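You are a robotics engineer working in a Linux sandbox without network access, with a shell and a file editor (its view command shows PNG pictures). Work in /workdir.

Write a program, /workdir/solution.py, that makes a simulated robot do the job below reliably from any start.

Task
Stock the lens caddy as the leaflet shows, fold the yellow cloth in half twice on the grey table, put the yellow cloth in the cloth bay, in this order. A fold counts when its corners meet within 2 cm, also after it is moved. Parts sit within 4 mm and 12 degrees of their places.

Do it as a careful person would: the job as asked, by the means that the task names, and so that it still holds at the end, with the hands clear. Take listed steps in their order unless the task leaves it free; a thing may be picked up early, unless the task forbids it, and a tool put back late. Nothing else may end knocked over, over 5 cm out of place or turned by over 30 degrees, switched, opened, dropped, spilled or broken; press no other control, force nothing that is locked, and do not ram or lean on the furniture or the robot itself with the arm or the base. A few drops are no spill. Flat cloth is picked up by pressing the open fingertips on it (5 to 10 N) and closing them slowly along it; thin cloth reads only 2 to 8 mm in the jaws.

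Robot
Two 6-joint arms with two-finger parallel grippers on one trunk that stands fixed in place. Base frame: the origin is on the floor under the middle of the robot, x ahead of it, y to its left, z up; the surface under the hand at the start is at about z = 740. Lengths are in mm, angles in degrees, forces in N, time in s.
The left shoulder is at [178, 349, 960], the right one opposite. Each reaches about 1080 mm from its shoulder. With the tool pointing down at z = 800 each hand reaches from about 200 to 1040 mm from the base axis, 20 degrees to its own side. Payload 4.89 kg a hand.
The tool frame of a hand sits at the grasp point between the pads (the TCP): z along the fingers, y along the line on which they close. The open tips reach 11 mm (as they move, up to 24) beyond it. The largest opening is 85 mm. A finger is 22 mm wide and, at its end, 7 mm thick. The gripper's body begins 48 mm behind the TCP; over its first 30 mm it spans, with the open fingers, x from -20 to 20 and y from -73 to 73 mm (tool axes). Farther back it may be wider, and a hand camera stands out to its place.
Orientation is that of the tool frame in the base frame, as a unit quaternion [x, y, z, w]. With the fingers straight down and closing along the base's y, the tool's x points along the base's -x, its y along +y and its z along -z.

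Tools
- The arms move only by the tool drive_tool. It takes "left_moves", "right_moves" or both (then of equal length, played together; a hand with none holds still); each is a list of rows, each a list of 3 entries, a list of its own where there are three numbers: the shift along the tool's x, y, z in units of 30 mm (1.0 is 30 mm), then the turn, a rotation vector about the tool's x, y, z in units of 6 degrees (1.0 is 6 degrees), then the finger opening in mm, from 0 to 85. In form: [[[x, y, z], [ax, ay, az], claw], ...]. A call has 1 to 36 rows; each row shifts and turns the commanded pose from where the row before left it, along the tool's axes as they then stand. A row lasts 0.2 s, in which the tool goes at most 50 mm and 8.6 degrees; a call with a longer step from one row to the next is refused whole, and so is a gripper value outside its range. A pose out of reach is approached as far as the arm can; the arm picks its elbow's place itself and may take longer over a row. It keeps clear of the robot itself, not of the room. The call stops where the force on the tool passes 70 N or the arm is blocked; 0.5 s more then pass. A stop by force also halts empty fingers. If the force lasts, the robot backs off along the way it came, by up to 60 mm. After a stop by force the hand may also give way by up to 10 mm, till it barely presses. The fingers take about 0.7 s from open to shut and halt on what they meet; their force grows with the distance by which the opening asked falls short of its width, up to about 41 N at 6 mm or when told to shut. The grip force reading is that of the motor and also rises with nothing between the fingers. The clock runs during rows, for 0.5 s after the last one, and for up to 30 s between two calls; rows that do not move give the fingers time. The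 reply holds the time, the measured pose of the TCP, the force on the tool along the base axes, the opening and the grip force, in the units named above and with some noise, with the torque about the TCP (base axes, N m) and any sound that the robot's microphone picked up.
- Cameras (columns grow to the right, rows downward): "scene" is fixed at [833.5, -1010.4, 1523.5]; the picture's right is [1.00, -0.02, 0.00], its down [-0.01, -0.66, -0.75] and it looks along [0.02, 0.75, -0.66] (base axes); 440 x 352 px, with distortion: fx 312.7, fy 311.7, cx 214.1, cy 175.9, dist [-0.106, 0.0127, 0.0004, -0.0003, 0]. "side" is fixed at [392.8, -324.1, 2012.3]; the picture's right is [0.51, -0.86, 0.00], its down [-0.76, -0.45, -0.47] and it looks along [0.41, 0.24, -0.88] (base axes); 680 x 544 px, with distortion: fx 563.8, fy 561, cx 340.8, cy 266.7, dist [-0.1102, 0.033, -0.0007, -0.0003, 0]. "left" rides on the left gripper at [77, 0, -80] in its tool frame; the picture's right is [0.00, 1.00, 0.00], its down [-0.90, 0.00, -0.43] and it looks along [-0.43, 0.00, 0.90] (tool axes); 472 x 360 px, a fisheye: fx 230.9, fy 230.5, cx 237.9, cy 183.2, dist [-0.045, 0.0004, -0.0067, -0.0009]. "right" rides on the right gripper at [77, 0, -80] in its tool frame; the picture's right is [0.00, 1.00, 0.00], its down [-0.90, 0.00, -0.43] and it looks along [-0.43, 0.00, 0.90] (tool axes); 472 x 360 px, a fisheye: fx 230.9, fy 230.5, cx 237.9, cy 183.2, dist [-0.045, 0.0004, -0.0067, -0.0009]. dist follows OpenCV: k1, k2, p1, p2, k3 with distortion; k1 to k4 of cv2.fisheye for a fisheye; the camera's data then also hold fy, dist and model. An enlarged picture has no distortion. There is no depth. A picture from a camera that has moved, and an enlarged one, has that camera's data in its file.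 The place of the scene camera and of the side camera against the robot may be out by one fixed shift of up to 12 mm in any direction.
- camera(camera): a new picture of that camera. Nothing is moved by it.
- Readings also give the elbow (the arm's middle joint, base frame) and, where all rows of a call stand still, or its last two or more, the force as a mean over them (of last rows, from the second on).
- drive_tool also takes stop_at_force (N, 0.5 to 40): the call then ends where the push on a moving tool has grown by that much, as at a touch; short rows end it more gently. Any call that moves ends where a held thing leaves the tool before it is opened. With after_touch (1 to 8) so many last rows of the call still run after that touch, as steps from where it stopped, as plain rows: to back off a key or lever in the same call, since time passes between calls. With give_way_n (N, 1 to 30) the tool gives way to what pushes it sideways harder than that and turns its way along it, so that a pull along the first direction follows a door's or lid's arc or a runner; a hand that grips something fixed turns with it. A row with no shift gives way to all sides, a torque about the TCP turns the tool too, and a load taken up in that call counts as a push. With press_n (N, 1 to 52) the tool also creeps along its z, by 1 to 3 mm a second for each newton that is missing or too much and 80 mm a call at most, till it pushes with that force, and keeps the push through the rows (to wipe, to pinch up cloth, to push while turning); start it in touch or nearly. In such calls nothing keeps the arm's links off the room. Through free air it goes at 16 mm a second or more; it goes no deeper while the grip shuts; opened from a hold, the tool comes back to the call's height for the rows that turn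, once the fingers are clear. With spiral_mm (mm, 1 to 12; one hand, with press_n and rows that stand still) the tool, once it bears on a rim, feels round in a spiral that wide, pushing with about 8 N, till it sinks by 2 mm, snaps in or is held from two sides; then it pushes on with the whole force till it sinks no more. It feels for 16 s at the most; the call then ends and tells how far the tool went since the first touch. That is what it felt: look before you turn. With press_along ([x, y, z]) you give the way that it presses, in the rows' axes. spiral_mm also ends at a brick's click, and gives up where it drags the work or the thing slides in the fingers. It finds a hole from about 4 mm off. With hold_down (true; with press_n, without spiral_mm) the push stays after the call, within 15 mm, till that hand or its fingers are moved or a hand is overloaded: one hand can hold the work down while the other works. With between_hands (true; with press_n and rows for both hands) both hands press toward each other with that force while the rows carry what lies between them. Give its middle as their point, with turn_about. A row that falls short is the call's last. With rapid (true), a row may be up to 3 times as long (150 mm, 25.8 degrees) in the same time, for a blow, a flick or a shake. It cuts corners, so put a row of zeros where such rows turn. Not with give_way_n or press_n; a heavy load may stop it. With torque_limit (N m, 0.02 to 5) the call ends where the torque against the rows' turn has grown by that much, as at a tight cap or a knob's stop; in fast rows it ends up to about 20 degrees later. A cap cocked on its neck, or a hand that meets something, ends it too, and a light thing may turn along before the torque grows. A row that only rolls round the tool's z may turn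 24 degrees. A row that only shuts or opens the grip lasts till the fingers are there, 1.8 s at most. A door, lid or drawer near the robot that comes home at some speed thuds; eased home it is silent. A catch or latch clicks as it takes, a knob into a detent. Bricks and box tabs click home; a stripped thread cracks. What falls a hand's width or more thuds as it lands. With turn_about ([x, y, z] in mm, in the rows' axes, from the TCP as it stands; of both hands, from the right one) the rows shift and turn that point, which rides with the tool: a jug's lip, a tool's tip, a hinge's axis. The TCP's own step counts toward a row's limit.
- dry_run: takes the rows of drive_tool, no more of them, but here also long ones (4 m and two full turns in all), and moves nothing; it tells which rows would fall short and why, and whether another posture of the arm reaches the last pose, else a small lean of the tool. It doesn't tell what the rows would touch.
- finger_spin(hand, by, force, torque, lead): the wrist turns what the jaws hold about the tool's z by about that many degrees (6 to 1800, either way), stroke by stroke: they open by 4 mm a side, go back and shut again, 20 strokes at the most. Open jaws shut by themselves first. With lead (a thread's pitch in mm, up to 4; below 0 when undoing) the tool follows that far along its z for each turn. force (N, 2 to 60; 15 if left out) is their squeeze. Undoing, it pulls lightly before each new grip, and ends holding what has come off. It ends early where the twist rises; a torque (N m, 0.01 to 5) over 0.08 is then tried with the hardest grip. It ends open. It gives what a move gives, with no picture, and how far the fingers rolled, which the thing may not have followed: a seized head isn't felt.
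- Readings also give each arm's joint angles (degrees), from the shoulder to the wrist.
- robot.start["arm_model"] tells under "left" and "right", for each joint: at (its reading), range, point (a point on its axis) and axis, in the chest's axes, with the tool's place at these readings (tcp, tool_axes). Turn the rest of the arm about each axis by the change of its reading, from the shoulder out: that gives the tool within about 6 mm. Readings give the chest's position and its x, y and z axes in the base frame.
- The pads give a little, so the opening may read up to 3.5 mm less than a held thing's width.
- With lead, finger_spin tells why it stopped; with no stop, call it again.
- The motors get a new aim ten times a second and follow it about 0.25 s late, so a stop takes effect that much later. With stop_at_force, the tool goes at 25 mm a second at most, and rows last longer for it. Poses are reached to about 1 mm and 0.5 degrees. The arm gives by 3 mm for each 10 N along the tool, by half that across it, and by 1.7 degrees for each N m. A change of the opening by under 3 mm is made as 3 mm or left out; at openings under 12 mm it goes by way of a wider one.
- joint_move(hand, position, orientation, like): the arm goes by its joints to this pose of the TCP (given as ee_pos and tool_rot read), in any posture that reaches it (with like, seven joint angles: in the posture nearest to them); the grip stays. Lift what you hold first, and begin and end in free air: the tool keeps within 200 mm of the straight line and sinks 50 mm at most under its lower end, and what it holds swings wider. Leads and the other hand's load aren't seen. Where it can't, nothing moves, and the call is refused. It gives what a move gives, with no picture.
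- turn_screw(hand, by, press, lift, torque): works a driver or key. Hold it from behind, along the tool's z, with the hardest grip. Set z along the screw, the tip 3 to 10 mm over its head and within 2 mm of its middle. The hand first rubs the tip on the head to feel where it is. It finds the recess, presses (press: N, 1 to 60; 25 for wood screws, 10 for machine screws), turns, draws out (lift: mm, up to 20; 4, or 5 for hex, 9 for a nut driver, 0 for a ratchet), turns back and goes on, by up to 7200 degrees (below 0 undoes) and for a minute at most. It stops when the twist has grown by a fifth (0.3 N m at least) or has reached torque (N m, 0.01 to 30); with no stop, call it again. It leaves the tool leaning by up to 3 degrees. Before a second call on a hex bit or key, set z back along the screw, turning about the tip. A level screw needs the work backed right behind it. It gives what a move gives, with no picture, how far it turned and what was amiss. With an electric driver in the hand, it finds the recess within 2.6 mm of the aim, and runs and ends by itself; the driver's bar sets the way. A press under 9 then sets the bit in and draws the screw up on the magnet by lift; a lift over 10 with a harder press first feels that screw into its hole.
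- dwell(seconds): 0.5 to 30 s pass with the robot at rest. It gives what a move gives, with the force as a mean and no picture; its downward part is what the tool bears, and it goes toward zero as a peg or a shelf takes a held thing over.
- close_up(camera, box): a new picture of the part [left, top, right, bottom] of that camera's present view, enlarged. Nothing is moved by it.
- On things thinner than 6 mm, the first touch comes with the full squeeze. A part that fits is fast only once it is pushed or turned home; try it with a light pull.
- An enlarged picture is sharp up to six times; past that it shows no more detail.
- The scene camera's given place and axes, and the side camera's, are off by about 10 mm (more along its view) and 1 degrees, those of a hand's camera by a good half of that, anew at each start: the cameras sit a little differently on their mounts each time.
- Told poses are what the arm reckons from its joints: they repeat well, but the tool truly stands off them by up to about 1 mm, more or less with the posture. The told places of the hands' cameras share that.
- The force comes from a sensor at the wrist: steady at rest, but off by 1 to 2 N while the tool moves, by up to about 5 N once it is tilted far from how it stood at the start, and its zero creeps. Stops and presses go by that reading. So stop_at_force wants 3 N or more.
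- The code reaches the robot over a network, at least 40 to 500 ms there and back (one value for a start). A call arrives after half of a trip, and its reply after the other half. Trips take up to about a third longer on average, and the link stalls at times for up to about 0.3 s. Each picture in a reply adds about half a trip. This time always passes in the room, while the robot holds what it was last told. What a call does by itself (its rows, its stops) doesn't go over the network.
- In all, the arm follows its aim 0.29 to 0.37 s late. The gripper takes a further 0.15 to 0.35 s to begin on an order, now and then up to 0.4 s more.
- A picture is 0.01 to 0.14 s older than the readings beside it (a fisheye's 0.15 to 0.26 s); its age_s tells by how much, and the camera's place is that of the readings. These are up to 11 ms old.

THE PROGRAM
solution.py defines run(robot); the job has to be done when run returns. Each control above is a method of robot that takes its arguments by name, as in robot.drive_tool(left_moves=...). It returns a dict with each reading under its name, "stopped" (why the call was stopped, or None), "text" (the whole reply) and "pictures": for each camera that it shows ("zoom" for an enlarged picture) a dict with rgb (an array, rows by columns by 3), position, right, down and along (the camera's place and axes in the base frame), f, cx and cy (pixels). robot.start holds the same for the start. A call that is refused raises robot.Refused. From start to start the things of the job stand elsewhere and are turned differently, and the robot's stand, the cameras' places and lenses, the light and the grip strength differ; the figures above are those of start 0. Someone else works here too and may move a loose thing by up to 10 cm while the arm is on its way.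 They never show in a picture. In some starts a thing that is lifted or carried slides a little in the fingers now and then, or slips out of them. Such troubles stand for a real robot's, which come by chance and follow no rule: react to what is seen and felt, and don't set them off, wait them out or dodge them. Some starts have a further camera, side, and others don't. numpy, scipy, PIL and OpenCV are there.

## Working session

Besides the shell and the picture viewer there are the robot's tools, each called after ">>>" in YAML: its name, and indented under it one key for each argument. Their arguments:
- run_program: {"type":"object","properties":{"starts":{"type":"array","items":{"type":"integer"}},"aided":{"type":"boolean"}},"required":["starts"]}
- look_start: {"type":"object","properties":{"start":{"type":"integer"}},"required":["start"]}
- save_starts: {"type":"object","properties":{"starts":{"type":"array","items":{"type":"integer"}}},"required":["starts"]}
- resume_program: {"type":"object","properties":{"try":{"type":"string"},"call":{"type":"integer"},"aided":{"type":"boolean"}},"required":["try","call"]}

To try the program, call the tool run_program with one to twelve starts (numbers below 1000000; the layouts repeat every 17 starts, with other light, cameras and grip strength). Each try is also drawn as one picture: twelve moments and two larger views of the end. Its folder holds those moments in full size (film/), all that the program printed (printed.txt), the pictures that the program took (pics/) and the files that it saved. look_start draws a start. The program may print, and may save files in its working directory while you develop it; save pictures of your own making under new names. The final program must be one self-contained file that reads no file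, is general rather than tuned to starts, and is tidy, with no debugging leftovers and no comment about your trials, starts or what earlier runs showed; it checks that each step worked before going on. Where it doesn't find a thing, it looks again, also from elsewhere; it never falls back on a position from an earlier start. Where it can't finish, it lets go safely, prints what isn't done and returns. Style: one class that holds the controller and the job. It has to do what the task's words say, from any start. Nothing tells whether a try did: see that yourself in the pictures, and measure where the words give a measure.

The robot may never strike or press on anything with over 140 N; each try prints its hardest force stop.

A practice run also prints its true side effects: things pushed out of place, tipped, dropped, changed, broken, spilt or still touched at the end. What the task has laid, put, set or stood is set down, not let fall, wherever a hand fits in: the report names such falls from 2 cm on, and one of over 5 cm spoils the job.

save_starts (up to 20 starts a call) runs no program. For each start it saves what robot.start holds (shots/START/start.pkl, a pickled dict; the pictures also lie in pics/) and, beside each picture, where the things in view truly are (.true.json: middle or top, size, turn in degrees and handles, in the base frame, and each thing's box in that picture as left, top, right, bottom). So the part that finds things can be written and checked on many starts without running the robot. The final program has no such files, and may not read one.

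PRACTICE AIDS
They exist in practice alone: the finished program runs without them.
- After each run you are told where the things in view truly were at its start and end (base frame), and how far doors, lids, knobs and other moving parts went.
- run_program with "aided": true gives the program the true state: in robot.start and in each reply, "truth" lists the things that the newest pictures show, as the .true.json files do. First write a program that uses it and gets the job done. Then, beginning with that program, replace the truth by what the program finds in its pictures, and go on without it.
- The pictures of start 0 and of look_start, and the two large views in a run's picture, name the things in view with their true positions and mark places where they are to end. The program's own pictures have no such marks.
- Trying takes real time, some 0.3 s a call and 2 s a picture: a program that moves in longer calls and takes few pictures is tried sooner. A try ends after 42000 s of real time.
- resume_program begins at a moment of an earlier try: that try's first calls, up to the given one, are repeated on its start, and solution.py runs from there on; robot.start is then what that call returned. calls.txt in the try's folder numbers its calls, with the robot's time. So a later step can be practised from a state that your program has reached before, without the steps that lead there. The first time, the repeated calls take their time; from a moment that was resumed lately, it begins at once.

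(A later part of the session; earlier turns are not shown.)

```bash
cd /workdir && cat src/60_cloth_see.py src/65_cloth_hands.py
```

```text
    # ---------------------------------------------------------- seeing the cloth

    def spot_cloth(self, pictures):
        """Points all over the cloth, roughly; none if the pictures don't show it."""
        grid = self.plane(self.table[0], self.table[1], 8.0, TABLE_Z + 20)
        yellow = self.share(pictures, [self.coloured(picture, "yellow") for picture in pictures], grid)[0]
        return grid[ndimage.binary_opening(yellow > 0.5, iterations=2)]

    def cloth_mask(self, picture, pixels, least):
        """Which of a grid of pixels show the largest yellow patch; None if it has fewer than so many."""
        yellow = self.sample(self.coloured(picture, "yellow"), pixels) > 0.5
        patches = ndimage.label(ndimage.binary_opening(ndimage.binary_closing(yellow, iterations=2)))[0]
        sizes = np.bincount(patches.ravel(), minlength=2)[1:]
        if sizes.max() < least:
            return None
        mask = ndimage.binary_fill_holes(patches == 1 + sizes.argmax())
        tone = self.sample(picture["tone"], pixels)
        tint = 1 - tone[..., 2] / np.maximum(tone[..., 0], 0.05)
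        mask = (ndimage.binary_erosion(mask, iterations=3)
                | ndimage.binary_dilation(mask, iterations=2) & (tint > 0.62 * np.median(tint[mask])))
        return ndimage.gaussian_filter(mask.astype(float), 1.0) > 0.5

    def trace(self, picture, low, high):
        """The cloth as a picture shows it from above, mapped at 1 mm to the pixel between two places; or None.

        depth is the distance from its outline, positive inside, and rough how much it is creased.
        """
        grid = self.plane(low, high, 1.0, self.ground((low + high) / 2) + 2)
        pixels = self.project(picture, grid)
        tone = self.sample(picture["tone"], pixels)
        mask = self.cloth_mask(picture, pixels, 0.07 * CLOTH ** 2)
        if mask is None:
            return None
        outline = max(cv2.findContours(mask.astype(np.uint8), cv2.RETR_EXTERNAL, cv2.CHAIN_APPROX_NONE)[0], key=len)
        outline = ndimage.gaussian_filter1d(outline[:, 0, ::-1].astype(float), 1.5, axis=0, mode="wrap")
        run = np.cumsum(np.linalg.norm(outline - np.roll(outline, 1, 0), axis=1))
        outline = np.stack([np.interp(np.arange(0, run[-1], 1.0), run, axis, period=run[-1]) for axis in outline.T], -1)
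        depth = ndimage.distance_transform_edt(mask) - ndimage.distance_transform_edt(~mask)
        shade = np.log(tone[..., :2].mean(-1) + 0.05)
        rough = ndimage.gaussian_gradient_magnitude(shade, 2.0) * (depth > 5)
        shown = ndimage.binary_erosion(self.sample(picture["open"], pixels) > 0.99)
        return dict(grid=grid, origin=grid[0, 0, :2], depth=depth, rough=rough, outline=outline + grid[0, 0, :2],
                    middle=grid[mask].mean(0), area=mask.sum() / CLOTH ** 2, whole=shown[depth > -4].all(), eye=picture["eye"])

    def relief(self, pictures, grid):
        """How high the cloth stands over a grid: the level at which its weave matches in pictures taken side by side."""
        levels = np.arange(-7.5, 50, 1.5)
        layers = [np.dstack([np.log(picture["rgb"][..., :2].mean(-1) + 8), picture["open"] * self.coloured(picture, "yellow")])
                  for picture in pictures]
        costs = []
        for level in levels:
            weaves, missed = [], 0.0
            for picture, layer in zip(pictures, layers):
                shade, yellow = cv2.split(self.sample(layer, self.project(picture, grid + level * UP)))
                weave = ndimage.gaussian_filter(shade, 1.0) - ndimage.gaussian_filter(shade, (1.0, 3.5))
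                weaves.append(weave / np.sqrt(cv2.GaussianBlur(weave ** 2, (0, 0), 3.0) + 1e-6))
                missed += (1 - yellow) / len(pictures)
            costs.append(cv2.GaussianBlur(np.var(weaves, 0) + 0.6 * missed, (0, 0), 4.0))
        best = np.clip(np.argmin(costs, 0), 1, len(levels) - 2)
        below, at, above = np.take_along_axis(np.array(costs), np.array([best - 1, best, best + 1]), 0)
        height = levels[best] + 1.5 * np.clip((below - above) / np.maximum(2 * (below + above - 2 * at), 1e-6), -1, 1)
        glare = self.sample(pictures[0]["rgb"][..., 0], self.project(pictures[0], grid)) > 250
        return np.where((at < 0.62 * np.median(costs, 0)) & (ndimage.uniform_filter(1.0 * glare, 15) < 0.4), height, 0.0)

    def mapped(self, cloth, key, points):
        """The values of one of the cloth's maps at these points."""
        return self.sample(cloth[key], (np.asarray(points)[..., :2] - cloth["origin"])[..., ::-1], -300.0)

    def bends(self, cloth, arm):
        """The angle at each point of the outline between the points that far along it on both sides."""
        outline = cloth["outline"]
        ahead, behind = (self.unit(np.roll(outline, shift, 0) - outline) for shift in (-arm, arm))
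        angles = np.degrees(np.arccos(np.clip(np.sum(ahead * behind, -1), -1, 1)))
        return np.where(self.mapped(cloth, "depth", outline + 11 * self.unit(ahead + behind)) > 0, angles, 180)

    def vertices(self, cloth):
        """The outline's corners, each with its place, its angle and the ends of its two straight sides.

        clean tells how flat and square it is, and trust how likely it is a corner of the cloth itself:
        those are sharp, where a fold is round, and often have a whole side of the cloth beside them.
        """
        outline, angles = cloth["outline"], self.bends(cloth, 22)
        tips = np.clip(ndimage.minimum_filter1d(self.bends(cloth, 6), 17, mode="wrap"), 100, 150)
        found = []
        for index in np.flatnonzero((angles == ndimage.minimum_filter1d(angles, 41, mode="wrap")) & (angles < 145)):
            place, ways, ends = outline[index], [], []
            for way in (1, -1):
                side = np.roll(outline, -index, 0)[::way][4:int(1.1 * CLOTH)]
                ways.append(self.unit(side[30:50].mean(0) - side[:12].mean(0)))
                lengths = [length for length in range(10, len(side), 3)
                           if self.bow(side[:length]) < 2.5 + 0.035 * length]
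                ends.append(side[max(lengths, default=10)])
            angle = np.degrees(np.arccos(ways[0] @ ways[1]))
            patch = self.plane((6, 6), (56, 56), 2.0, 0)[..., :2].reshape(-1, 2)
            rough = np.percentile(self.mapped(cloth, "rough", place + patch[patch.sum(1) < 70] @ ways), 95)
            runs = np.linalg.norm(ends - place, axis=1)
            clean = np.exp(-((angle - 90) / 24) ** 2 - (rough / 0.022) ** 2) * min(1.0, runs.min() / 60)
            whole = np.exp(-((runs - 0.97 * CLOTH) / 20) ** 2).max()
            odds = np.exp((116 - tips[index]) / 10 + 1.7 * whole + 1.9 * clean + 0.09 * max(0, 75 - angle))
            found.append(dict(place=place, angle=angle, ends=ends, clean=clean, trust=odds / (1 + odds)))
        return found

    def bow(self, line):
        """How far a line of points strays from the chord between its ends."""
        along = self.unit(line[-1] - line[0])
        return np.abs((line - line[0]) @ [-along[1], along[0]]).max()

    def see_cloth(self, near):
        """Looks down on the cloth near a place till it is wholly in view; returns its map, or None."""
        hands = HANDS if self.ground(near) > TABLE_Z else HANDS[::-1]
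        for hand, distance in ((hands[0], 370), (hands[0], 370), (hands[0], 450), (hands[1], 450)):
            middle = np.r_[near[:2], self.ground(near) + 2]
            poses = [self.viewpoint(hand, middle + [0, aside, 0], distance, 0) for aside in (0, 60, -60)]
            if any(pose is None for pose in poses):
                continue
            self.park(OTHER[hand])
            self.opening[hand] = 85.0
            if self.travel(hand, poses[0], rest=2):
                continue
            cloth = self.trace(self.look(hand), middle - 280, middle + 280)
            if cloth is not None and cloth["whole"]:
                low, high = cloth["outline"].min(0) - 20, cloth["outline"].max(0) + 20
                bounds = np.c_[cloth["outline"], np.full(len(cloth["outline"]), middle[2])][::10, None] + 25 * AROUND
                pictures = [self.look(hand, bounds)]
                for pose in poses[1:]:
                    self.go(hand, pose, rest=3)
                    pictures.append(self.look(hand, bounds))
                cloth = self.trace(pictures[0], low, high)
                self.keep("cloth", dict(p=pictures, t=self.truth("yellow cloth"), low=low, high=high))
            if cloth is not None and cloth["whole"]:
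                return dict(cloth, height=self.relief(pictures, cloth["grid"]))
            near = near if cloth is None else cloth["middle"]
        return None

    def leeway(self, points):
        """How far these points lie inside the free part of the table."""
        return self.sample(self.free, (points[..., :2] - self.table[0] + 200)[..., ::-1] / 4, -200.0)

    def find_cloth(self, near):
        """The cloth's map, from near a place or else from wherever on the table it lies."""
        for hand in (*HANDS[::-1], None):
            cloth = None if near is None else self.see_cloth(near)
            if cloth is not None:
                self.cl("STATE")
                return cloth
            points = self.spot_cloth(self.overview(hand)) if hand else []
            near = np.median(points, 0) if len(points) else None
        raise self.Unfinished("the cloth was not found")

    def map_room(self):
        """Maps the free part of the table and fills what stands on it with balls."""
        grid = self.plane(self.table[0] - 200, self.table[1] + 200, 4.0, TABLE_Z)
        local = self.caddy[1].inv().apply(grid.reshape(-1, 3) - self.caddy[0]).reshape(grid.shape)
        outside = (np.abs(local[..., :2]) - CADDY_HALF).max(-1)
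        free = ((grid[..., :2] > self.table[0]) & (grid[..., :2] < self.table[1])).all(-1) & (outside > 0)
        walls = (np.abs(outside + 2) < 2) | (outside < 0) & (np.abs(local[..., 1] - BAY_MIDDLE[1] + BAY_HALF[1] + 2) < 2)
        balls = [np.insert(grid[walls][::3] + (CADDY_TOP - 5) * UP, 3, 5.0, axis=1)]
        for name, (foot, rotation) in self.parts.items():
            radius = PARTS[name]["hole"][2]
            axis = np.linspace(radius, self.height(name) - radius / 2, 5)[:, None] * rotation.apply(UP)
            balls.append(np.insert(foot + axis, 3, radius + 2, axis=1))
            free &= np.linalg.norm(grid[..., :2] - foot[:2], axis=-1) > radius + 10
        if self.leaflet is not None:
            behind, aside, _ = np.moveaxis(grid - self.leaflet, -1, 0)
            free &= (behind < -8) | (behind > EASEL_DEPTH) | (np.abs(aside) > EASEL_HALF + 8)
            board = [self.leaflet + [6, y, 4] + share * EASEL_TOP for share in np.linspace(0, 1, 13)
                     for y in np.linspace(8 - EASEL_HALF, EASEL_HALF - 8, 15)]
            balls.append(np.insert(board, 3, 22.0, axis=1))
        self.free = 4 * (ndimage.distance_transform_edt(free) - ndimage.distance_transform_edt(~free))
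        self.clutter = np.vstack(balls)

    # -------------------------------------------------------- handling the cloth

    def pinch_options(self, place, yaw, opening, cost=0.0):
        """Costs and poses at which the open fingertips stand on both sides of a place, at any pitch."""
        options, place = [], np.r_[place[:2], self.ground(place)]
        for pitch in range(-40, 41, 8):
            pose = np.array([0, 0, 0, yaw, pitch, 0], float)
            touch = [np.clip(pitch / 2, -7, 7), 0, self.tip_length(opening) + 1.5]
            pose[:3] = place - self.attitude(pose).apply(touch)
            options.append((cost + abs(pitch) / 6 + pitch ** 2 / 150, pose))
        return options

    def ridge_options(self, hand, place, inward, opening):
        """Pinches that raise a ridge along a way into the cloth, with the camera outside it if that can be."""
        yaws = self.wrap(self.heading(inward) + np.array([0, 180]), self.bearing(hand, place))
        return [option for yaw, cost in zip(yaws, (0, 12)) for option in self.pinch_options(place, yaw, opening, cost)]

    def corner_options(self, hand, cloth, place, inward):
        """Pinches, at every yaw, as near to a place on the outline as can be; best with their ridge along a way inward.

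        Both fingertips have to stand on the cloth unless it is bunched up between them.
        """
        spots = self.plane(place - 70, place + 70, 2.0, 0).reshape(-1, 3)
        spots = spots[(self.mapped(cloth, "depth", spots) > 7) & (spots[:, 0] > self.table[0][0] + 22)]
        bunched = self.mapped(cloth, "height", spots) > 9
        costs = np.linalg.norm(spots[:, :2] - place, axis=1) / 2
        costs += 0.7 * np.maximum(0, 14 - self.mapped(cloth, "depth", spots))
        costs += sum(25 * (np.linalg.norm(spots[:, :2] - miss[:2], axis=1) < 26) for miss in self.missed)
        low = self.clutter[self.clutter[:, 2] < TABLE_Z + CADDY_TOP]
        costs += 3 * np.maximum(0, 36 - np.linalg.norm(spots[:, None, :2] - low[:, :2], axis=-1).min(1))
        options = []
        for askew in range(-180, 180, 15) if len(spots) else ():
            yaw = self.wrap(self.heading(inward) + askew, self.bearing(hand, place))
            pads = self.turn(yaw).apply([[0, PINCH / 2 + 3, 0], [0, -PINCH / 2 - 3, 0]])
            short = np.maximum(0, 7 - self.mapped(cloth, "depth", spots[:, None] + pads).min(1))
            total = costs + np.where(short < 3.5, 0.7 * short, np.where(bunched, 6.0, 100.0))
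            cost = total.min() + 9 * np.sin(np.radians(askew)) ** 2 + abs(askew) / 30 + 4 * (askew != 0)
            options += self.pinch_options(spots[total.argmin()], yaw, PINCH, cost) if total.min() < 100 else []
        return options

    def unshifted(self, hand, cloth):
        """Whether a hand's camera shows the cloth where it was mapped."""
        picture = self.look(hand)
        yellow = self.coloured(picture, "yellow")
        # Where it is overexposed, the cloth looks as white as the table.
        picture["open"] *= yellow | (picture["rgb"][..., :2].min(-1) < 236)
        grid = self.plane(self.tips(hand) - 90, self.tips(hand) + 90, 3.0, TABLE_Z + 3)
        yellow, shown = self.share([picture], [yellow], grid)
        depth = self.mapped(cloth, "depth", grid)
        blur = np.percentile(cloth["height"][cloth["depth"] > 5], 95)
        inside, outside = (shown > 0) & (depth > 8 + blur / 2), (shown > 0) & (depth < -12 - 1.5 * blur)
        wrong = np.sum(inside & (yellow < 0.5)) + np.sum(outside & (yellow > 0.5))
        self.note("unshifted", hand, wrong, inside.sum(), picture=picture if wrong > 20 else None)
        return wrong < 40 + 0.12 * inside.sum()

    def outside(self, hand, pose, middle, rise):
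        """The pose raised, and drawn away from the middle between the hands as far as there is room."""
        away = np.r_[(pose[:2] - middle[:2]) / max(50.0, np.linalg.norm(pose[:2] - middle[:2])), 0, 0, 0, 0]
        options = [(-by, self.raised(pose, rise) + by * away) for by in (40, 20)]
        return next(self.allowed(hand, options, (0,)), (0, self.raised(pose, rise)))[1]

    def pinch(self, cloth, poses, heading, opening, anchor=None):
        """Pinches the cloth up with one hand or both, to draw it off along a heading; tells whether they hold it.

        While the jaws shut, the fingertips on the side of the anchor, a place, stand still.
        """
        across = self.turn(heading).apply([0, 1, 0])
        middle = np.mean([pose[:3] for pose in poses.values()], 0)
        self.opening.update({hand: opening for hand in poses})
        if not (self.assemble({hand: self.outside(hand, pose, middle, HOVER) for hand, pose in poses.items()})
                and not self.move({hand: [self.raised(pose, 45)] for hand, pose in poses.items()}, step=25.0, rest=2)
                and all(self.unshifted(hand, cloth) for hand in poses)):
            return False
        self.move({hand: [self.raised(pose, 20)] for hand, pose in poses.items()}, step=15.0)
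        self.move({hand: [self.raised(pose, 2)] for hand, pose in poses.items()}, step=5.0, stop_at_force=5)
        self.facing = heading
        for hand, pose in poses.items():
            inward = 0 * UP if anchor is None else self.unit(np.r_[anchor[:2] - self.tips(hand)[:2], 0])
            self.pinched[hand] = dict(side=np.sign((pose[:3] - middle) @ across), twist=pose[3] - heading, pitch=pose[4],
                                      slide=self.turn(-pose[3]).apply(inward) * [0, 1, 0])
        self.gather(np.r_[opening, opening, np.arange(opening - 5, 0, -5), 0, 0, 0], 7)
        self.note("pinched", *[x for hand in poses for x in (hand, self.pose(hand), self.pose(hand)[:3] - poses[hand][:3], self.width(hand))])
        self.move({hand: [self.raised(self.pose(hand), 15)] for hand in poses}, step=8.0)
        self.missed += [pose[:3] for hand, pose in poses.items() if not self.grips(hand)]
        return self.holds_cloth()

    def gather(self, openings, press):
        """Takes the jaws through these openings with their tips pressed on the cloth, each hand along its slide."""
        rows = {}
        for hand, grip in self.pinched.items():
            pose = self.pose(hand)
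            way = self.attitude(pose).inv().apply(self.turn(pose[3]).apply(grip["slide"]))
            changes = np.diff(openings, prepend=self.opening[hand])
            rows[hand] = [[(-way * change / 60).tolist(), [0, 0, 0], float(opening)]
                          for opening, change in zip(openings, changes)]
            self.opening[hand] = float(openings[-1])
        self.drive(rows, press_n=press)

    def grips(self, hand):
        return self.width(hand) > 0.6

    def holds_cloth(self):
        return all(self.grips(hand) for hand in self.pinched or self.clamped)

    def hold(self):
        """The middle between the pinching fingertips, and their span."""
        tips = np.array([self.tips(hand) for hand in self.pinched])
        return tips.mean(0), np.linalg.norm(tips[0] - tips[-1])

    def stance(self, middle, heading, span, grips=None):
        """The cost and the poses, leaning as little as they may, of holding the cloth in this way."""
        options = {}
        for hand, grip in (grips or self.pinched).items():
            place = middle + self.turn(heading).apply([0, grip["side"] * span / 2, 0])
            wanted = heading + grip["twist"]
            yaw = np.clip(wanted, *(self.bearing(hand, place) + np.array([-145, 145])))
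            sideways = 1.5 if place[2] > TABLE_Z + 35 else 6.0
            options[hand] = [(np.hypot(pitch - grip["pitch"], sideways * roll) / 3 + abs(wanted - yaw),
                              self.tips_at(place, yaw, pitch, roll)) for pitch, roll in LEANS if sideways * abs(roll) < 150]
        return self.easiest(options)

    @staticmethod
    def stages(stations):
        """The stations after the first, with more between them; closest together where things on the table are near."""
        stages = []
        for first, second in zip(stations, stations[1:]):
            apart = 55 if min(first[2], second[2]) < TABLE_Z + CARRY else 170
            count = 1 + int(max(abs(second[3] - first[3]) / 25, np.linalg.norm(second[:3] - first[:3]) / apart))
            stages += list(np.linspace(first, second, count + 1)[1:])
        return stages

    def bring(self, *stations, **options):
        """Carries the pinched cloth through stations of middle, heading and span; tells whether it got there."""
        middle, span = self.hold()
        stages = self.stages([np.r_[station] for station in ((middle, self.facing, span), *stations)])
        ways = [self.stance(at[:3], *at[3:])[1] for at in stages]
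        if None in ways:
            self.note("NO STANCE", stations)
            return False
        stopped = self.move({hand: [way[hand] for way in ways] for hand in self.pinched}, **options)
        self.facing = stages[-1][3] + np.mean([self.pose(hand)[3] - ways[-1][hand][3] for hand in self.pinched]) * bool(stopped)
        return not stopped and self.holds_cloth()

    def stretch(self, most):
        """Draws the hands apart till the cloth between them is taut, and eases off a little."""
        middle, span = self.hold()
        poses = self.stance(middle, self.facing, most)[1]
        if poses is not None:
            self.move({hand: [pose] for hand, pose in poses.items()}, step=2.5, stop_at_force=3.5)
        middle, span = self.hold()
        self.note("stretched", span, self.now["left_force"], self.now["right_force"], self.width("left"), self.width("right"))
        return self.holds_cloth() and self.bring((middle, self.facing, span - 8), step=10.0, rest=2)

    def plan_lay(self, footprint, path, ends, headings, aim):
        """The stations along which the hanging cloth is laid on a free part of the table, or None.

        The footprint and the path, as steps ahead and up, are given from where the hands' middle
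        ends, with x along their heading. It ends at one of the ends, best with the cloth near the aim;
        headings rates each heading.
        """
        plans, span = [], self.hold()[1]
        for heading, awkward in headings.items():
            turn = self.turn(heading)
            room = self.leeway(ends[:, None] + turn.apply(footprint)).min(1)
            reach = np.linalg.norm(ends + turn.apply(footprint.mean(0)) - aim, axis=1)
            costs = 2 * np.maximum(0, 25 - room) + reach / 10 + awkward
            plans += [(costs[index], ends[index], heading) for index in np.argsort(costs)[:1 + 10 // len(headings)]]
        best = np.inf, None
        for cost, end, heading in sorted(plans, key=lambda plan: plan[0])[:10]:
            way = self.turn(heading).apply([1, 0, 0])
            stations = [(end + ahead * way + up * UP, heading, span) for ahead, up in path]
            if cost < best[0]:
                cost += sum(self.stance(*station)[0] for station in (*stations[:2], stations[-1])) / 3
                best = min(best, (cost, stations), key=lambda plan: plan[0])
        self.note("lay plan", best[0], best[1] and best[1][-1])
        return best[1]

    def lay(self, depth, half_width, awkward):
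        """Lays the cloth, which hangs this deep, out by drawing it along the table; tells whether that went as planned."""
        footprint = self.footprint((25, half_width), (-235, max(half_width, 85)), (-depth - DRAG, 20))
        path = [(-depth - DRAG, depth + 15), (-DRAG - 20, 35), (0, LOW)]
        ends = self.plane(self.table[0], self.table[1], 12.0, TABLE_Z).reshape(-1, 3)
        headings = {heading: awkward(heading) for heading in self.wrap(np.arange(0, 360, 15), self.facing)}
        stations = self.plan_lay(footprint, path, ends, headings, WORKPLACE)
        return (stations is not None and self.bring(stations[0], step=30.0, rest=6)
                and self.bring(*stations[1:], step=22.0, rest=2))

    def lay_over_edge(self, length, half_width, aim):
        """Lets the cloth hang down before the table and draws it in over the edge, which opens its hems.

        Tells whether that went as planned.
        """
        reach = length + 25
        footprint = self.footprint((20, half_width), (-length, half_width))
        path = [(-reach - 70, length + 40), (-reach - 55, 40), (-reach, 26), (-45, 22), (0, LOW)]
        ends = self.plane(self.table[0] + [reach, 0], [self.table[0][0] + reach + 1, self.table[1][1]], 20.0, TABLE_Z)[0]
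        stations = self.plan_lay(footprint, path, ends, {self.wrap(0.0, self.facing): 0}, aim)
        return (stations is not None and self.bring(stations[0], step=30.0, rest=3)
                and self.bring(*stations[1:], step=22.0, rest=2))

    def unpinch(self, smooth):
        """Sets the pinched cloth down, lowering it first if it still hangs, and lifts the hands off it.

        To smooth it, the fingertips press on it while they part, and come off it gently, as it is stretched then.
        Returns the place near which it lies.
        """
        (middle, span), hands = self.hold(), list(self.pinched)
        if middle[2] > self.ground(middle) + 30:
            places = self.plane(self.table[0], self.table[1], 20.0, TABLE_Z).reshape(-1, 3)
            place = places[np.argmax(np.minimum(self.leeway(places), 150) - np.linalg.norm(places - WORKPLACE, axis=1) / 5)]
            self.note("LOWERING", middle, place)
            self.bring((np.r_[place[:2], max(middle[2], TRAVEL_Z)], self.facing, span), step=25.0)
            self.bring((place + 18 * UP, self.facing, span), step=25.0)
        middle = self.hold()[0]
        if smooth:
            self.move({hand: [self.raised(self.pose(hand), self.ground(middle) + 4 - self.tips(hand)[2])] for hand in hands},
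                      step=5.0, stop_at_force=4)
            self.cl("touch")
            room = self.apart(np.array([[*self.tips(hand), 0] for hand in hands]), self.clutter)
            widest = np.clip(room - 16, 20, PINCH + 15)
            self.note("room", room)
            self.gather(np.r_[0, 0, 0, np.arange(12, widest - 3, 4.4), widest, widest, widest], 6)
            self.move({hand: [self.raised(self.pose(hand), 4)] for hand in hands}, step=0.6)
        else:
            self.jaws({hand: 30.0 for hand in hands}, 5)
        self.cl("opened")
        self.pinched = {}
        self.move({hand: [self.raised(self.pose(hand), 40)] for hand in hands}, step=10.0)
        self.move({hand: [self.outside(hand, self.pose(hand), middle, HOVER - 40)] for hand in hands}, step=25.0)
        return middle
```

```bash
cd /workdir && cat src/70_spread.py src/72_edge.py
```

```text
    # ------------------------------------------------------- spreading the cloth

    @staticmethod
    def footprint(*corners):
        """Points all over a shape that is symmetric about the x axis, from the corners of one half."""
        return np.array([[x, share * y, 0] for first, second in zip(corners, corners[1:])
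                         for x, y in np.linspace(first, second, 6) for share in np.linspace(-1, 1, 7)])

    def corner_holds(self, cloth, pairs):
        """Places by which the crumpled cloth could be taken up, one each or else two, and how much they promise."""
        corners = self.vertices(cloth)
        for corner in corners:
            corner["used"] = any(np.linalg.norm(place[:2] - corner["place"]) < 60 for place in self.released)
        holds = [(0.12 + 0.3 * corner["trust"] - abs(corner["angle"] - 70) / 600 - 0.3 * corner["used"], [corner["place"]])
                 for corner in corners]
        ends = [(corner, dict(place=end, trust=0.0, clean=0.0, used=False)) for corner in corners for end in corner["ends"]]
        for one, other in [*combinations(corners, 2), *ends] if pairs else ():
            span = np.linalg.norm(one["place"] - other["place"])
            straight = np.abs(self.mapped(cloth, "depth", np.linspace(one["place"], other["place"], 20))).max() < 16
            value = 0.2 * (one["trust"] + other["trust"]) + 0.15 * (one["clean"] + other["clean"])
            value += 0.25 * min(1.0, span / (CLOTH - 15)) - 0.6 * (one["used"] and other["used"])
            if span < 1.14 * CLOTH:
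                value += 0.3 * one["trust"] * other["trust"] + 0.12 * straight
            if span > 135:
                holds.append((value, [one["place"], other["place"]]))
        self.note("corners", *[(c["place"].astype(int).tolist(), int(c["angle"]), round(float(c["clean"]), 1), round(float(c["trust"]), 1), self.dev_trust(c)) for c in corners])
        return holds

    def edge_holds(self, cloth):
        """The sides of a roughly square cloth as holds. The near one can't be drawn in over the table's edge."""
        return [(2 - 0.15 * min(3.0, self.flaw(cloth, side)) - 0.9 * (rank == 0), list(side))
                for rank, side in enumerate(self.sides(cloth))]

    def plan_hold(self, cloth, places):
        """The cost of pinching these places, the poses, and the heading behind which the cloth trails."""
        middle = np.mean(places, 0)
        way = self.unit(middle - cloth["middle"][:2] + [12, 0])
        if len(places) == 1:
            choices = [{"right": places[0]}, {"left": places[0]}]
        else:
            line = self.unit(places[0] - places[1])
            way = way - (way @ line) * line
            choices = [dict(zip(HANDS, order)) for order in (places, places[::-1])
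                       if (order[0] - order[1]) @ [0, 1] > -0.3 * np.linalg.norm(order[0] - order[1])]
        plans = []
        for choice in choices:
            options = {hand: self.corner_options(hand, cloth, place, self.dev_splay * self.unit(middle - place) - way)
                       for hand, place in choice.items()}
            cost, poses = self.easiest(options, (0, HOVER), ARM_GAP + PINCH / 2)
            if len(choice) > 1:
                cost += abs(self.wrap(self.heading(choice["left"] - choice["right"]) - 100)) / 4
                cost += 40 * (self.wrap(self.heading(choice["left"] - choice["right"]) - self.heading(way)) < 0)
            plans.append((cost + 30 * ("right" not in choice), poses, self.heading(way)))
        return min(plans, key=lambda plan: plan[0])

    def off_line(self, heading, wanted):
        """How far the line from the right hand to the left would be from a wanted one, at this heading."""
        return abs(heading + self.wrap(90 * self.pinched["left"]["side"] + self.facing, 90) - self.facing - wanted)

    def lay_spread(self):
        """Lays the cloth that hangs between both hands, over the table's edge if they face that way."""
        span = self.hold()[1]
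        if self.pinched["left"]["side"] > 0:
            return self.lay_over_edge(np.interp(span, [200, 280], [235, 200]), span / 2 + 35, WORKPLACE)
        return self.lay(CLOTH, span / 2 + 25, lambda heading: self.off_line(heading, 90) / 1.5)

    def shake_out(self, cloth):
        """Takes the cloth up by its best corners and lays it out anew; returns the place near which it then lies."""
        # Small, and no larger than before two hands last laid it: it is doubled up and has to hang from one corner.
        doubled = cloth["area"] < min(0.45, self.last_area + 0.04) or self.folds == 2
        holds = self.corner_holds(cloth, not doubled) + (self.edge_holds(cloth) if cloth["area"] > 0.75 else [])
        holds = [(value + self.chance.normal(0, 0.04), places) for value, places in holds]
        self.folds = self.tries = 0
        best, poses = -np.inf, None
        for value, places in sorted(holds, key=lambda hold: -hold[0]):
            if value > best + 0.02:
                cost, *plan = self.plan_hold(cloth, places)
                self.note("hold", value, cost, *[place.round() for place in places])
                if value - cost / 400 > best:
                    best, (poses, heading), anchor = value - cost / 400, plan, np.mean(places, 0)
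        if poses is None:
            raise self.Unfinished("the cloth lies out of reach")
        laid = False
        if self.pinch(cloth, poses, heading, PINCH, anchor if len(poses) > 1 else None):
            middle, span = self.hold()
            self.cl("taken")
            over = np.r_[(middle[:2] + cloth["middle"][:2]) / 2, TABLE_Z + 1.2 * CLOTH]
            if len(poses) == 1:
                laid = (self.bring((over, heading, 0), step=30.0)
                        and self.lay(1.3 * CLOTH, 20, lambda heading: abs(self.wrap(heading + 90)) / 3))
            else:
                square = min(heading + np.arange(-180, 181, 5), key=lambda heading: self.off_line(heading, 90))
                laid = (self.bring((over - 100 * UP, heading, span), (over, square, span), step=30.0, rest=3)
                        and self.stretch(1.36 * CLOTH) and self.dev_hang()
                        and self.lay_spread())
        if not self.pinched:
            return cloth["middle"]
        self.note("laid", laid, *[self.width(hand) for hand in self.pinched])
        if laid:
            self.released, self.missed = [self.tips(hand) for hand in self.pinched], []
            self.last_area = cloth["area"] if len(poses) > 1 else 0.0
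        return self.unpinch(True) - self.turn(self.facing).apply([120 * laid, 0, 0])

    def rectangle(self, cloth):
        """The middle and the half sides, as vectors, of the least rectangle round the cloth; the short side first."""
        corners = cv2.boxPoints(cv2.minAreaRect(cloth["outline"].astype(np.float32))).astype(float)
        return corners.mean(0), *sorted([(corners[1] - corners[0]) / 2, (corners[2] - corners[1]) / 2], key=np.linalg.norm)

    def sides(self, cloth):
        """The sides between the cloth's four outermost points, the nearest first; each has its left end first."""
        _, short, long = (self.unit(way) for way in self.rectangle(cloth))
        reach = cloth["outline"] @ np.array([short - long, short + long, long - short, -long - short]).T
        corners = np.array([cloth["outline"][far > far.max() - 1.5].mean(0) for far in reach.T])
        sides = [side[np.argsort(-side[:, 1])] for side in np.stack([corners, np.roll(corners, 1, 0)], 1)]
        return sorted(sides, key=lambda side: side[:, 0].mean())

    def inward(self, cloth, side):
        """The way that leads from a side straight into the cloth."""
        way = self.unit(side[0] - side[1])[::-1] * [1, -1]
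        return way * np.sign(way @ (cloth["middle"][:2] - side[0]))

    @staticmethod
    def bluntness(points, corner, ways):
        """By how many mm the points near a corner fall short of the square one that they span along two outward ways."""
        reach = points[np.linalg.norm(points - corner, axis=1) < 45] @ np.transpose(ways)
        return reach.max(0).sum() - reach.sum(1).max()

    def flaw(self, cloth, side):
        """How unlike a flat edge of the cloth, with both corners out, a side is. Up to 1 it will do."""
        line, inward = np.linspace(*side, 41), self.inward(cloth, side)
        band = line[3:-3, None] + np.arange(7, 25, 2)[:, None] * inward
        raised = self.mapped(cloth, "height", band) - np.percentile(cloth["height"][cloth["depth"] > 10], 20)
        blunt = max(self.bluntness(cloth["outline"], corner, [-inward, self.unit(corner - line[20])]) for corner in side)
        flaws = (abs(np.linalg.norm(side[0] - side[1]) - 0.985 * CLOTH) / 11, blunt / 14, np.percentile(raised, 80) / 5.5,
                 np.abs(self.mapped(cloth, "depth", line)).max() / 14, np.percentile(self.mapped(cloth, "rough", band), 95) / 0.025)
        self.dev_side(side, flaws)
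        return max(flaws)

    def curl(self, cloth, side):
        """How high the folded cloth stands at that end of a side where its own corners lie."""
        corner = side[np.argmax(side @ self.turn(self.open_heading).apply(AROUND[0])[:2])]
        near = np.linalg.norm(cloth["grid"][..., :2] - corner, axis=-1) < 18
        return np.median(cloth["height"][near & (cloth["depth"] > 0)])

    # ---------------------------------------- taking the cloth at the table's edge

    def find_edge(self):
        """Measures where exactly the table's front edge runs."""
        points = np.linspace(-220, 220, 80)[:, None] * AROUND[1]
        outline = points, np.tile(AROUND[1], (len(points), 1)), {}
        shifts = np.arange(-16.0, 17.0)[:, None] * AROUND[0]
        self.park("left")
        self.opening["right"] = 85.0
        for lane in (-150, -300, 0):
            place = np.array([self.table[0][0], lane, TABLE_Z])
            pose = self.viewpoint("right", place + [90, 0, 0], 280, 0)
            if pose is not None and not self.travel("right", pose, rest=3):
                picture = self.look("right")
                scores = self.sweep(picture, lambda *_: outline, (place, Rotation.identity()), shifts, 1.0)
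                body = place + shifts[scores.argmax()], Rotation.identity()
                body, quality = self.align(picture, lambda *_: outline, body, [2, 0, 0, 0, 0, 0])
                self.note("edge", body[0], self.table[0], quality, scores.max(), picture=picture, shape=lambda *_: outline, body=body)
                if quality > 0.5:
                    self.table[0][0] = body[0][0]
                    return
        raise self.Unfinished("the table's edge was not made out")

    def slide(self, cloth, place, along, moves):
        """Presses one hand's open fingertips on the cloth, on both sides of a place, and slides it.

        moves are the places to which that one goes, each with the angle by which the cloth has then been turned.
        Tells whether the hand got there.
        """
        plans = []
        for hand, twist in product(HANDS, (90, -90)):
            yaw = self.wrap(self.heading(along) + twist, self.bearing(hand, place))
            for options in zip(*(self.pinch_options(to, yaw + angle, STRADDLE) for to, angle in [(place, 0), *moves])):
                cost = options[0][0] + 3 * (hand == "left") + abs(yaw + moves[-1][1] / 2 - self.bearing(hand, place)) / 60
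                plans.append((cost, hand, [pose for _, pose in options]))
        for cost, hand, way in sorted(plans, key=lambda plan: plan[0]):
            if all(any(self.allowed(hand, [(cost, pose)], (0, HOVER))) for pose in self.passed(way)):
                break
        else:
            return False
        self.note("slide", hand, cost, *way)
        self.opening[hand] = STRADDLE
        if (not self.assemble({hand: self.raised(way[0], HOVER)})
                or self.go(hand, self.raised(way[0], 45), step=25.0, rest=2) or not self.unshifted(hand, cloth)):
            return False
        self.go(hand, self.raised(way[0], 20), step=15.0)
        self.go(hand, self.raised(way[0], 2), step=5.0, stop_at_force=3)
        self.drive({hand: self.still(hand, 4)}, press_n=9)
        self.cl("pressed")
        sunk = self.pose(hand)[2] - way[0][2]
        stopped = self.go(hand, *(self.raised(pose, sunk) for pose in way[1:]), step=8.0, rest=2, press_n=9)
        self.cl("slid")
        self.note("slid", self.pose(hand) - way[-1], self.now[hand + "_force"])
        self.go(hand, self.raised(self.pose(hand), 8), step=2.5)
        self.go(hand, self.raised(self.pose(hand), HOVER), step=25.0)
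        return not stopped

    def draw_in(self, cloth, side):
        """Slides the cloth that hangs over the table's edge back onto it; returns the place near which it then lies."""
        place = cloth["middle"]
        end = place + [self.table[0][0] + 24 - cloth["outline"][:, 0].min(), 0, 0]
        return end if self.slide(cloth, place, side[0] - side[1], [(end, 0)]) else place

    def best_lane(self, cloth, side, shape):
        """The y at which a side of the cloth can best be taken at the table's edge.

        shape is the cloth's outline as it will lie, from the middle of that side.
        """
        width = CLOTH / (2 if self.folds else 1)
        shape = np.vstack([shape, self.footprint((TAB, width / 2 + 15), (CLOTH if self.folds < 2 else width, width / 2 + 15))])
        shape[:, 0] = np.maximum(shape[:, 0] - TAB, 40)
        costs = {lane: abs(lane - cloth["middle"][1]) / 12 + 2 * max(0, 20 - self.leeway(shape + [self.table[0][0], lane, 0]).min())
                 for lane in range(-300, 41, 20)}
        best = np.inf, side[:, 1].mean()
        for lane in sorted(costs, key=costs.get):
            if costs[lane] < best[0] and (self.folds < 2 or best[0] == np.inf):
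                best = min(best, (costs[lane] + (self.plan_fold(lane, width) if self.folds < 2 else self.plan_stow(lane))[0], lane))
        return best[1]

    def offer(self, cloth, side):
        """Slides the cloth till a side stands out over the table's edge, where the hands can best take it.

        Returns the place near which it then lies.
        """
        angle = -self.heading(self.inward(cloth, side))
        # Pushed from its middle, a creased cloth can buckle; the next time it is drawn from nearer that side.
        share = 0.5 * (not self.folds and self.tries > 2 and abs(angle) < 15)
        place = cloth["middle"] + np.r_[share * (side.mean(0) - cloth["middle"][:2]), 0]
        outline = np.insert(cloth["outline"][::12] - place[:2], 2, 0, axis=1)
        back = self.turn(angle).apply(np.r_[place[:2] - side.mean(0), 0])
        lane = self.best_lane(cloth, side, back + self.turn(angle).apply(outline))
        end = np.array([self.table[0][0] - TAB - (self.folds == 2), lane, TABLE_Z]) + back
        moves = [(end, angle)]
        if abs(angle) > 15:
            swept = np.vstack([self.turn(part).apply(outline) for part in np.linspace(0, angle, 8)])
            spots = self.plane(self.table[0], self.table[1], 10.0, TABLE_Z).reshape(-1, 3)
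            costs = (np.linalg.norm(spots - place, axis=1) + np.linalg.norm(spots - end, axis=1)) / 12
            spots, costs = spots[costs < costs.min() + 40], costs[costs < costs.min() + 40]
            spot = spots[np.argmin(costs + 2 * np.maximum(0, 8 - self.leeway(spots[:, None] + swept).min(1)))]
            moves = [(spot, 0), (spot, angle), *moves]
        _, short, long = self.rectangle(cloth)
        along = long if np.linalg.norm(long) > 1.4 * np.linalg.norm(short) else side[0] - side[1]
        if not self.slide(cloth, place, along, moves):
            return cloth["middle"]
        self.open_heading += angle
        return end + cloth["middle"] - place

    def face_pose(self, hand, flat, place, heading=0.0, swing=0.0, tilt=0.0, opening=0.0):
        """The pose that has the lower fingertip at a place.

        flat is the tool's rotation as it clamps a cloth that lies straight ahead. From there it is tilted
        about the line on which it closes, swung further over, and turned to a heading.
        """
        across = flat.inv().apply(AROUND[1])
        tip = np.array([0, -np.sign(flat.apply(AROUND[1])[0]) * opening / 2, self.tip_length(opening)])
        tip += 11 * abs(across[2]) * self.unit(UP - across[2] * across)
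        rotation = Rotation.from_euler("ZY", [heading, -swing], degrees=True) * flat * Rotation.from_euler("y", tilt, degrees=True)
        return self.pose_of(hand, place - rotation.apply(tip), rotation)

    def clamp_options(self, hand, y, sides):
        """Costs and poses at which a hand clamps the cloth at the table's edge, with its camera on one of these sides."""
        options, place = [], np.array([self.table[0][0] - GAP, y, TABLE_Z + 10])
        for side, lean, tilt in product(sides, (42, 38, 34), range(-30, 31, 10)):
            flat = Rotation.from_euler("YX", [-lean, tilt], degrees=True) * self.attitude([0, 0, 0, -90 * side, 0, 0])
            if self.fits(hand, self.face_pose(hand, flat, place - [35, 0, 45], opening=85.0)):
                options.append(((42 - lean) ** 2 / 4 + abs(tilt) / 3 + tilt ** 2 / 100, self.face_pose(hand, flat, place)))
        return options

    def face_stance(self, flats, middle, heading, swing, span, give=24):
        """The cost and the poses of holding the clamped cloth in this way; the hands may give by some degrees."""
        options = {}
        for hand, flat in flats.items():
            place = middle + self.turn(heading).apply([0, SIDE[hand] * span / 2, 0])
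            options[hand] = [(abs(more) / 3 + abs(tilt), self.face_pose(hand, flat, place, heading, swing + more, tilt))
                             for more, tilt in product(range(-give, give + 1, 6), repeat=2)]
        return self.easiest(options)

    def route(self, flats, stations, span):
        """The costs and the poses of holding the clamped cloth on its way from the first station through the others."""
        return [self.face_stance(flats, at[:3], *at[3:], span) for at in self.stages([np.r_[station] for station in stations])]

    def carry(self, *stations, **options):
        """Takes the clamped cloth through stations of middle, heading and swing; tells whether it got there."""
        ways = [poses for _, poses in self.route(self.clamped, (self.station, *stations), self.span)]
        if None in ways:
            self.note("NO FACE STANCE", stations)
            return False
        self.station = stations[-1]
        return not self.move({hand: [way[hand] for way in ways] for hand in self.clamped}, **options) and self.holds_cloth()

    def stations(self, way, origin, heading=0.0):
        """The stations of a way that is given as steps ahead and up, and swings, from a place and along a heading."""
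        return [(origin + self.turn(heading).apply([ahead, 0, up]), heading, swing) for ahead, up, swing in way]

    def work_jaws(self, openings):
        """Takes the clamping jaws through these openings while their lower fingertips stay at their places."""
        rows = {}
        for hand, flat in self.clamped.items():
            lower = -np.sign(flat.apply(AROUND[1])[0])
            tips = np.array([[0, lower * opening / 2, self.tip_length(opening)] for opening in [self.opening[hand], *openings]])
            rows[hand] = [[(-step / 30).tolist(), [0, 0, 0], float(opening)] for step, opening in zip(np.diff(tips, axis=0), openings)]
            self.opening[hand] = float(openings[-1])
        self.drive(rows)

    def at_edge(self, flats, lanes, *steps):
        """The open hands' ways, each at its y, through steps ahead of the table's edge and up from it."""
        return {hand: [self.face_pose(hand, flat, np.array([self.table[0][0] + ahead, lanes[hand], TABLE_Z + up]), opening=85.0)
                       for ahead, up in steps] for hand, flat in flats.items()}

    def approach(self, flats, lanes):
        """Brings the open hands before the cloth at the table's edge; tells whether they got there."""
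        self.opening.update({hand: 85.0 for hand in flats})
        return (self.assemble({hand: way[0] for hand, way in self.at_edge(flats, lanes, (-35, 70)).items()})
                and not self.move(self.at_edge(flats, lanes, (-35, 10)), step=25.0, rest=2))

    def clamp(self, flats, lanes):
        """Shuts the jaws across the cloth where it stands out over the table's edge.

        The lower finger comes up from below. Tells whether they hold it.
        """
        if (self.move(self.at_edge(flats, lanes, (-35, -UNDER), (-12, -UNDER)), step=12.0)
                or self.move(self.at_edge(flats, lanes, (-GAP, -UNDER)), step=4.0, rest=1, stop_at_force=6)
                or self.move(self.at_edge(flats, lanes, (-GAP, GAP)), step=5.0, rest=1, stop_at_force=6)):
            self.move(self.at_edge(flats, lanes, (-35, -UNDER), (-35, 70)), step=15.0)
            return False
        self.dev_peek("risen")
        self.clamped = flats
        self.station = np.array([self.table[0][0] - GAP, np.mean(list(lanes.values())), TABLE_Z + GAP]), 0.0, 0.0
        self.span = np.ptp(list(lanes.values()))
        self.work_jaws(np.r_[np.arange(77, 20, -8), 15, 9, np.zeros(7)])
        self.dev_peek("shut")
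        self.note("clamped", self.folds, *[x for hand in flats for x in (hand, self.width(hand), self.now[hand + "_grip_force"], self.now[hand + "_force"])])
        if not self.holds_cloth():
            self.unclamp(32)
        return bool(self.clamped)

    def unclamp(self, back):
        """Opens the clamping jaws and draws the lower fingers from under the cloth, this far back and then up."""
        self.work_jaws([0, 8, 14, 20, 20, 20])
        self.dev_peek("opened")
        hands, self.clamped = list(self.clamped), {}
        way = self.turn(self.station[1]).apply([-back, 0, 0])
        self.move({hand: [self.pose(hand) + np.r_[way + (36 - back) * UP, 0, 0, 0]] for hand in hands}, step=4.0)
        self.dev_peek("drawn")
        self.move({hand: [self.raised(self.pose(hand), HOVER)] for hand in hands}, step=20.0)
```

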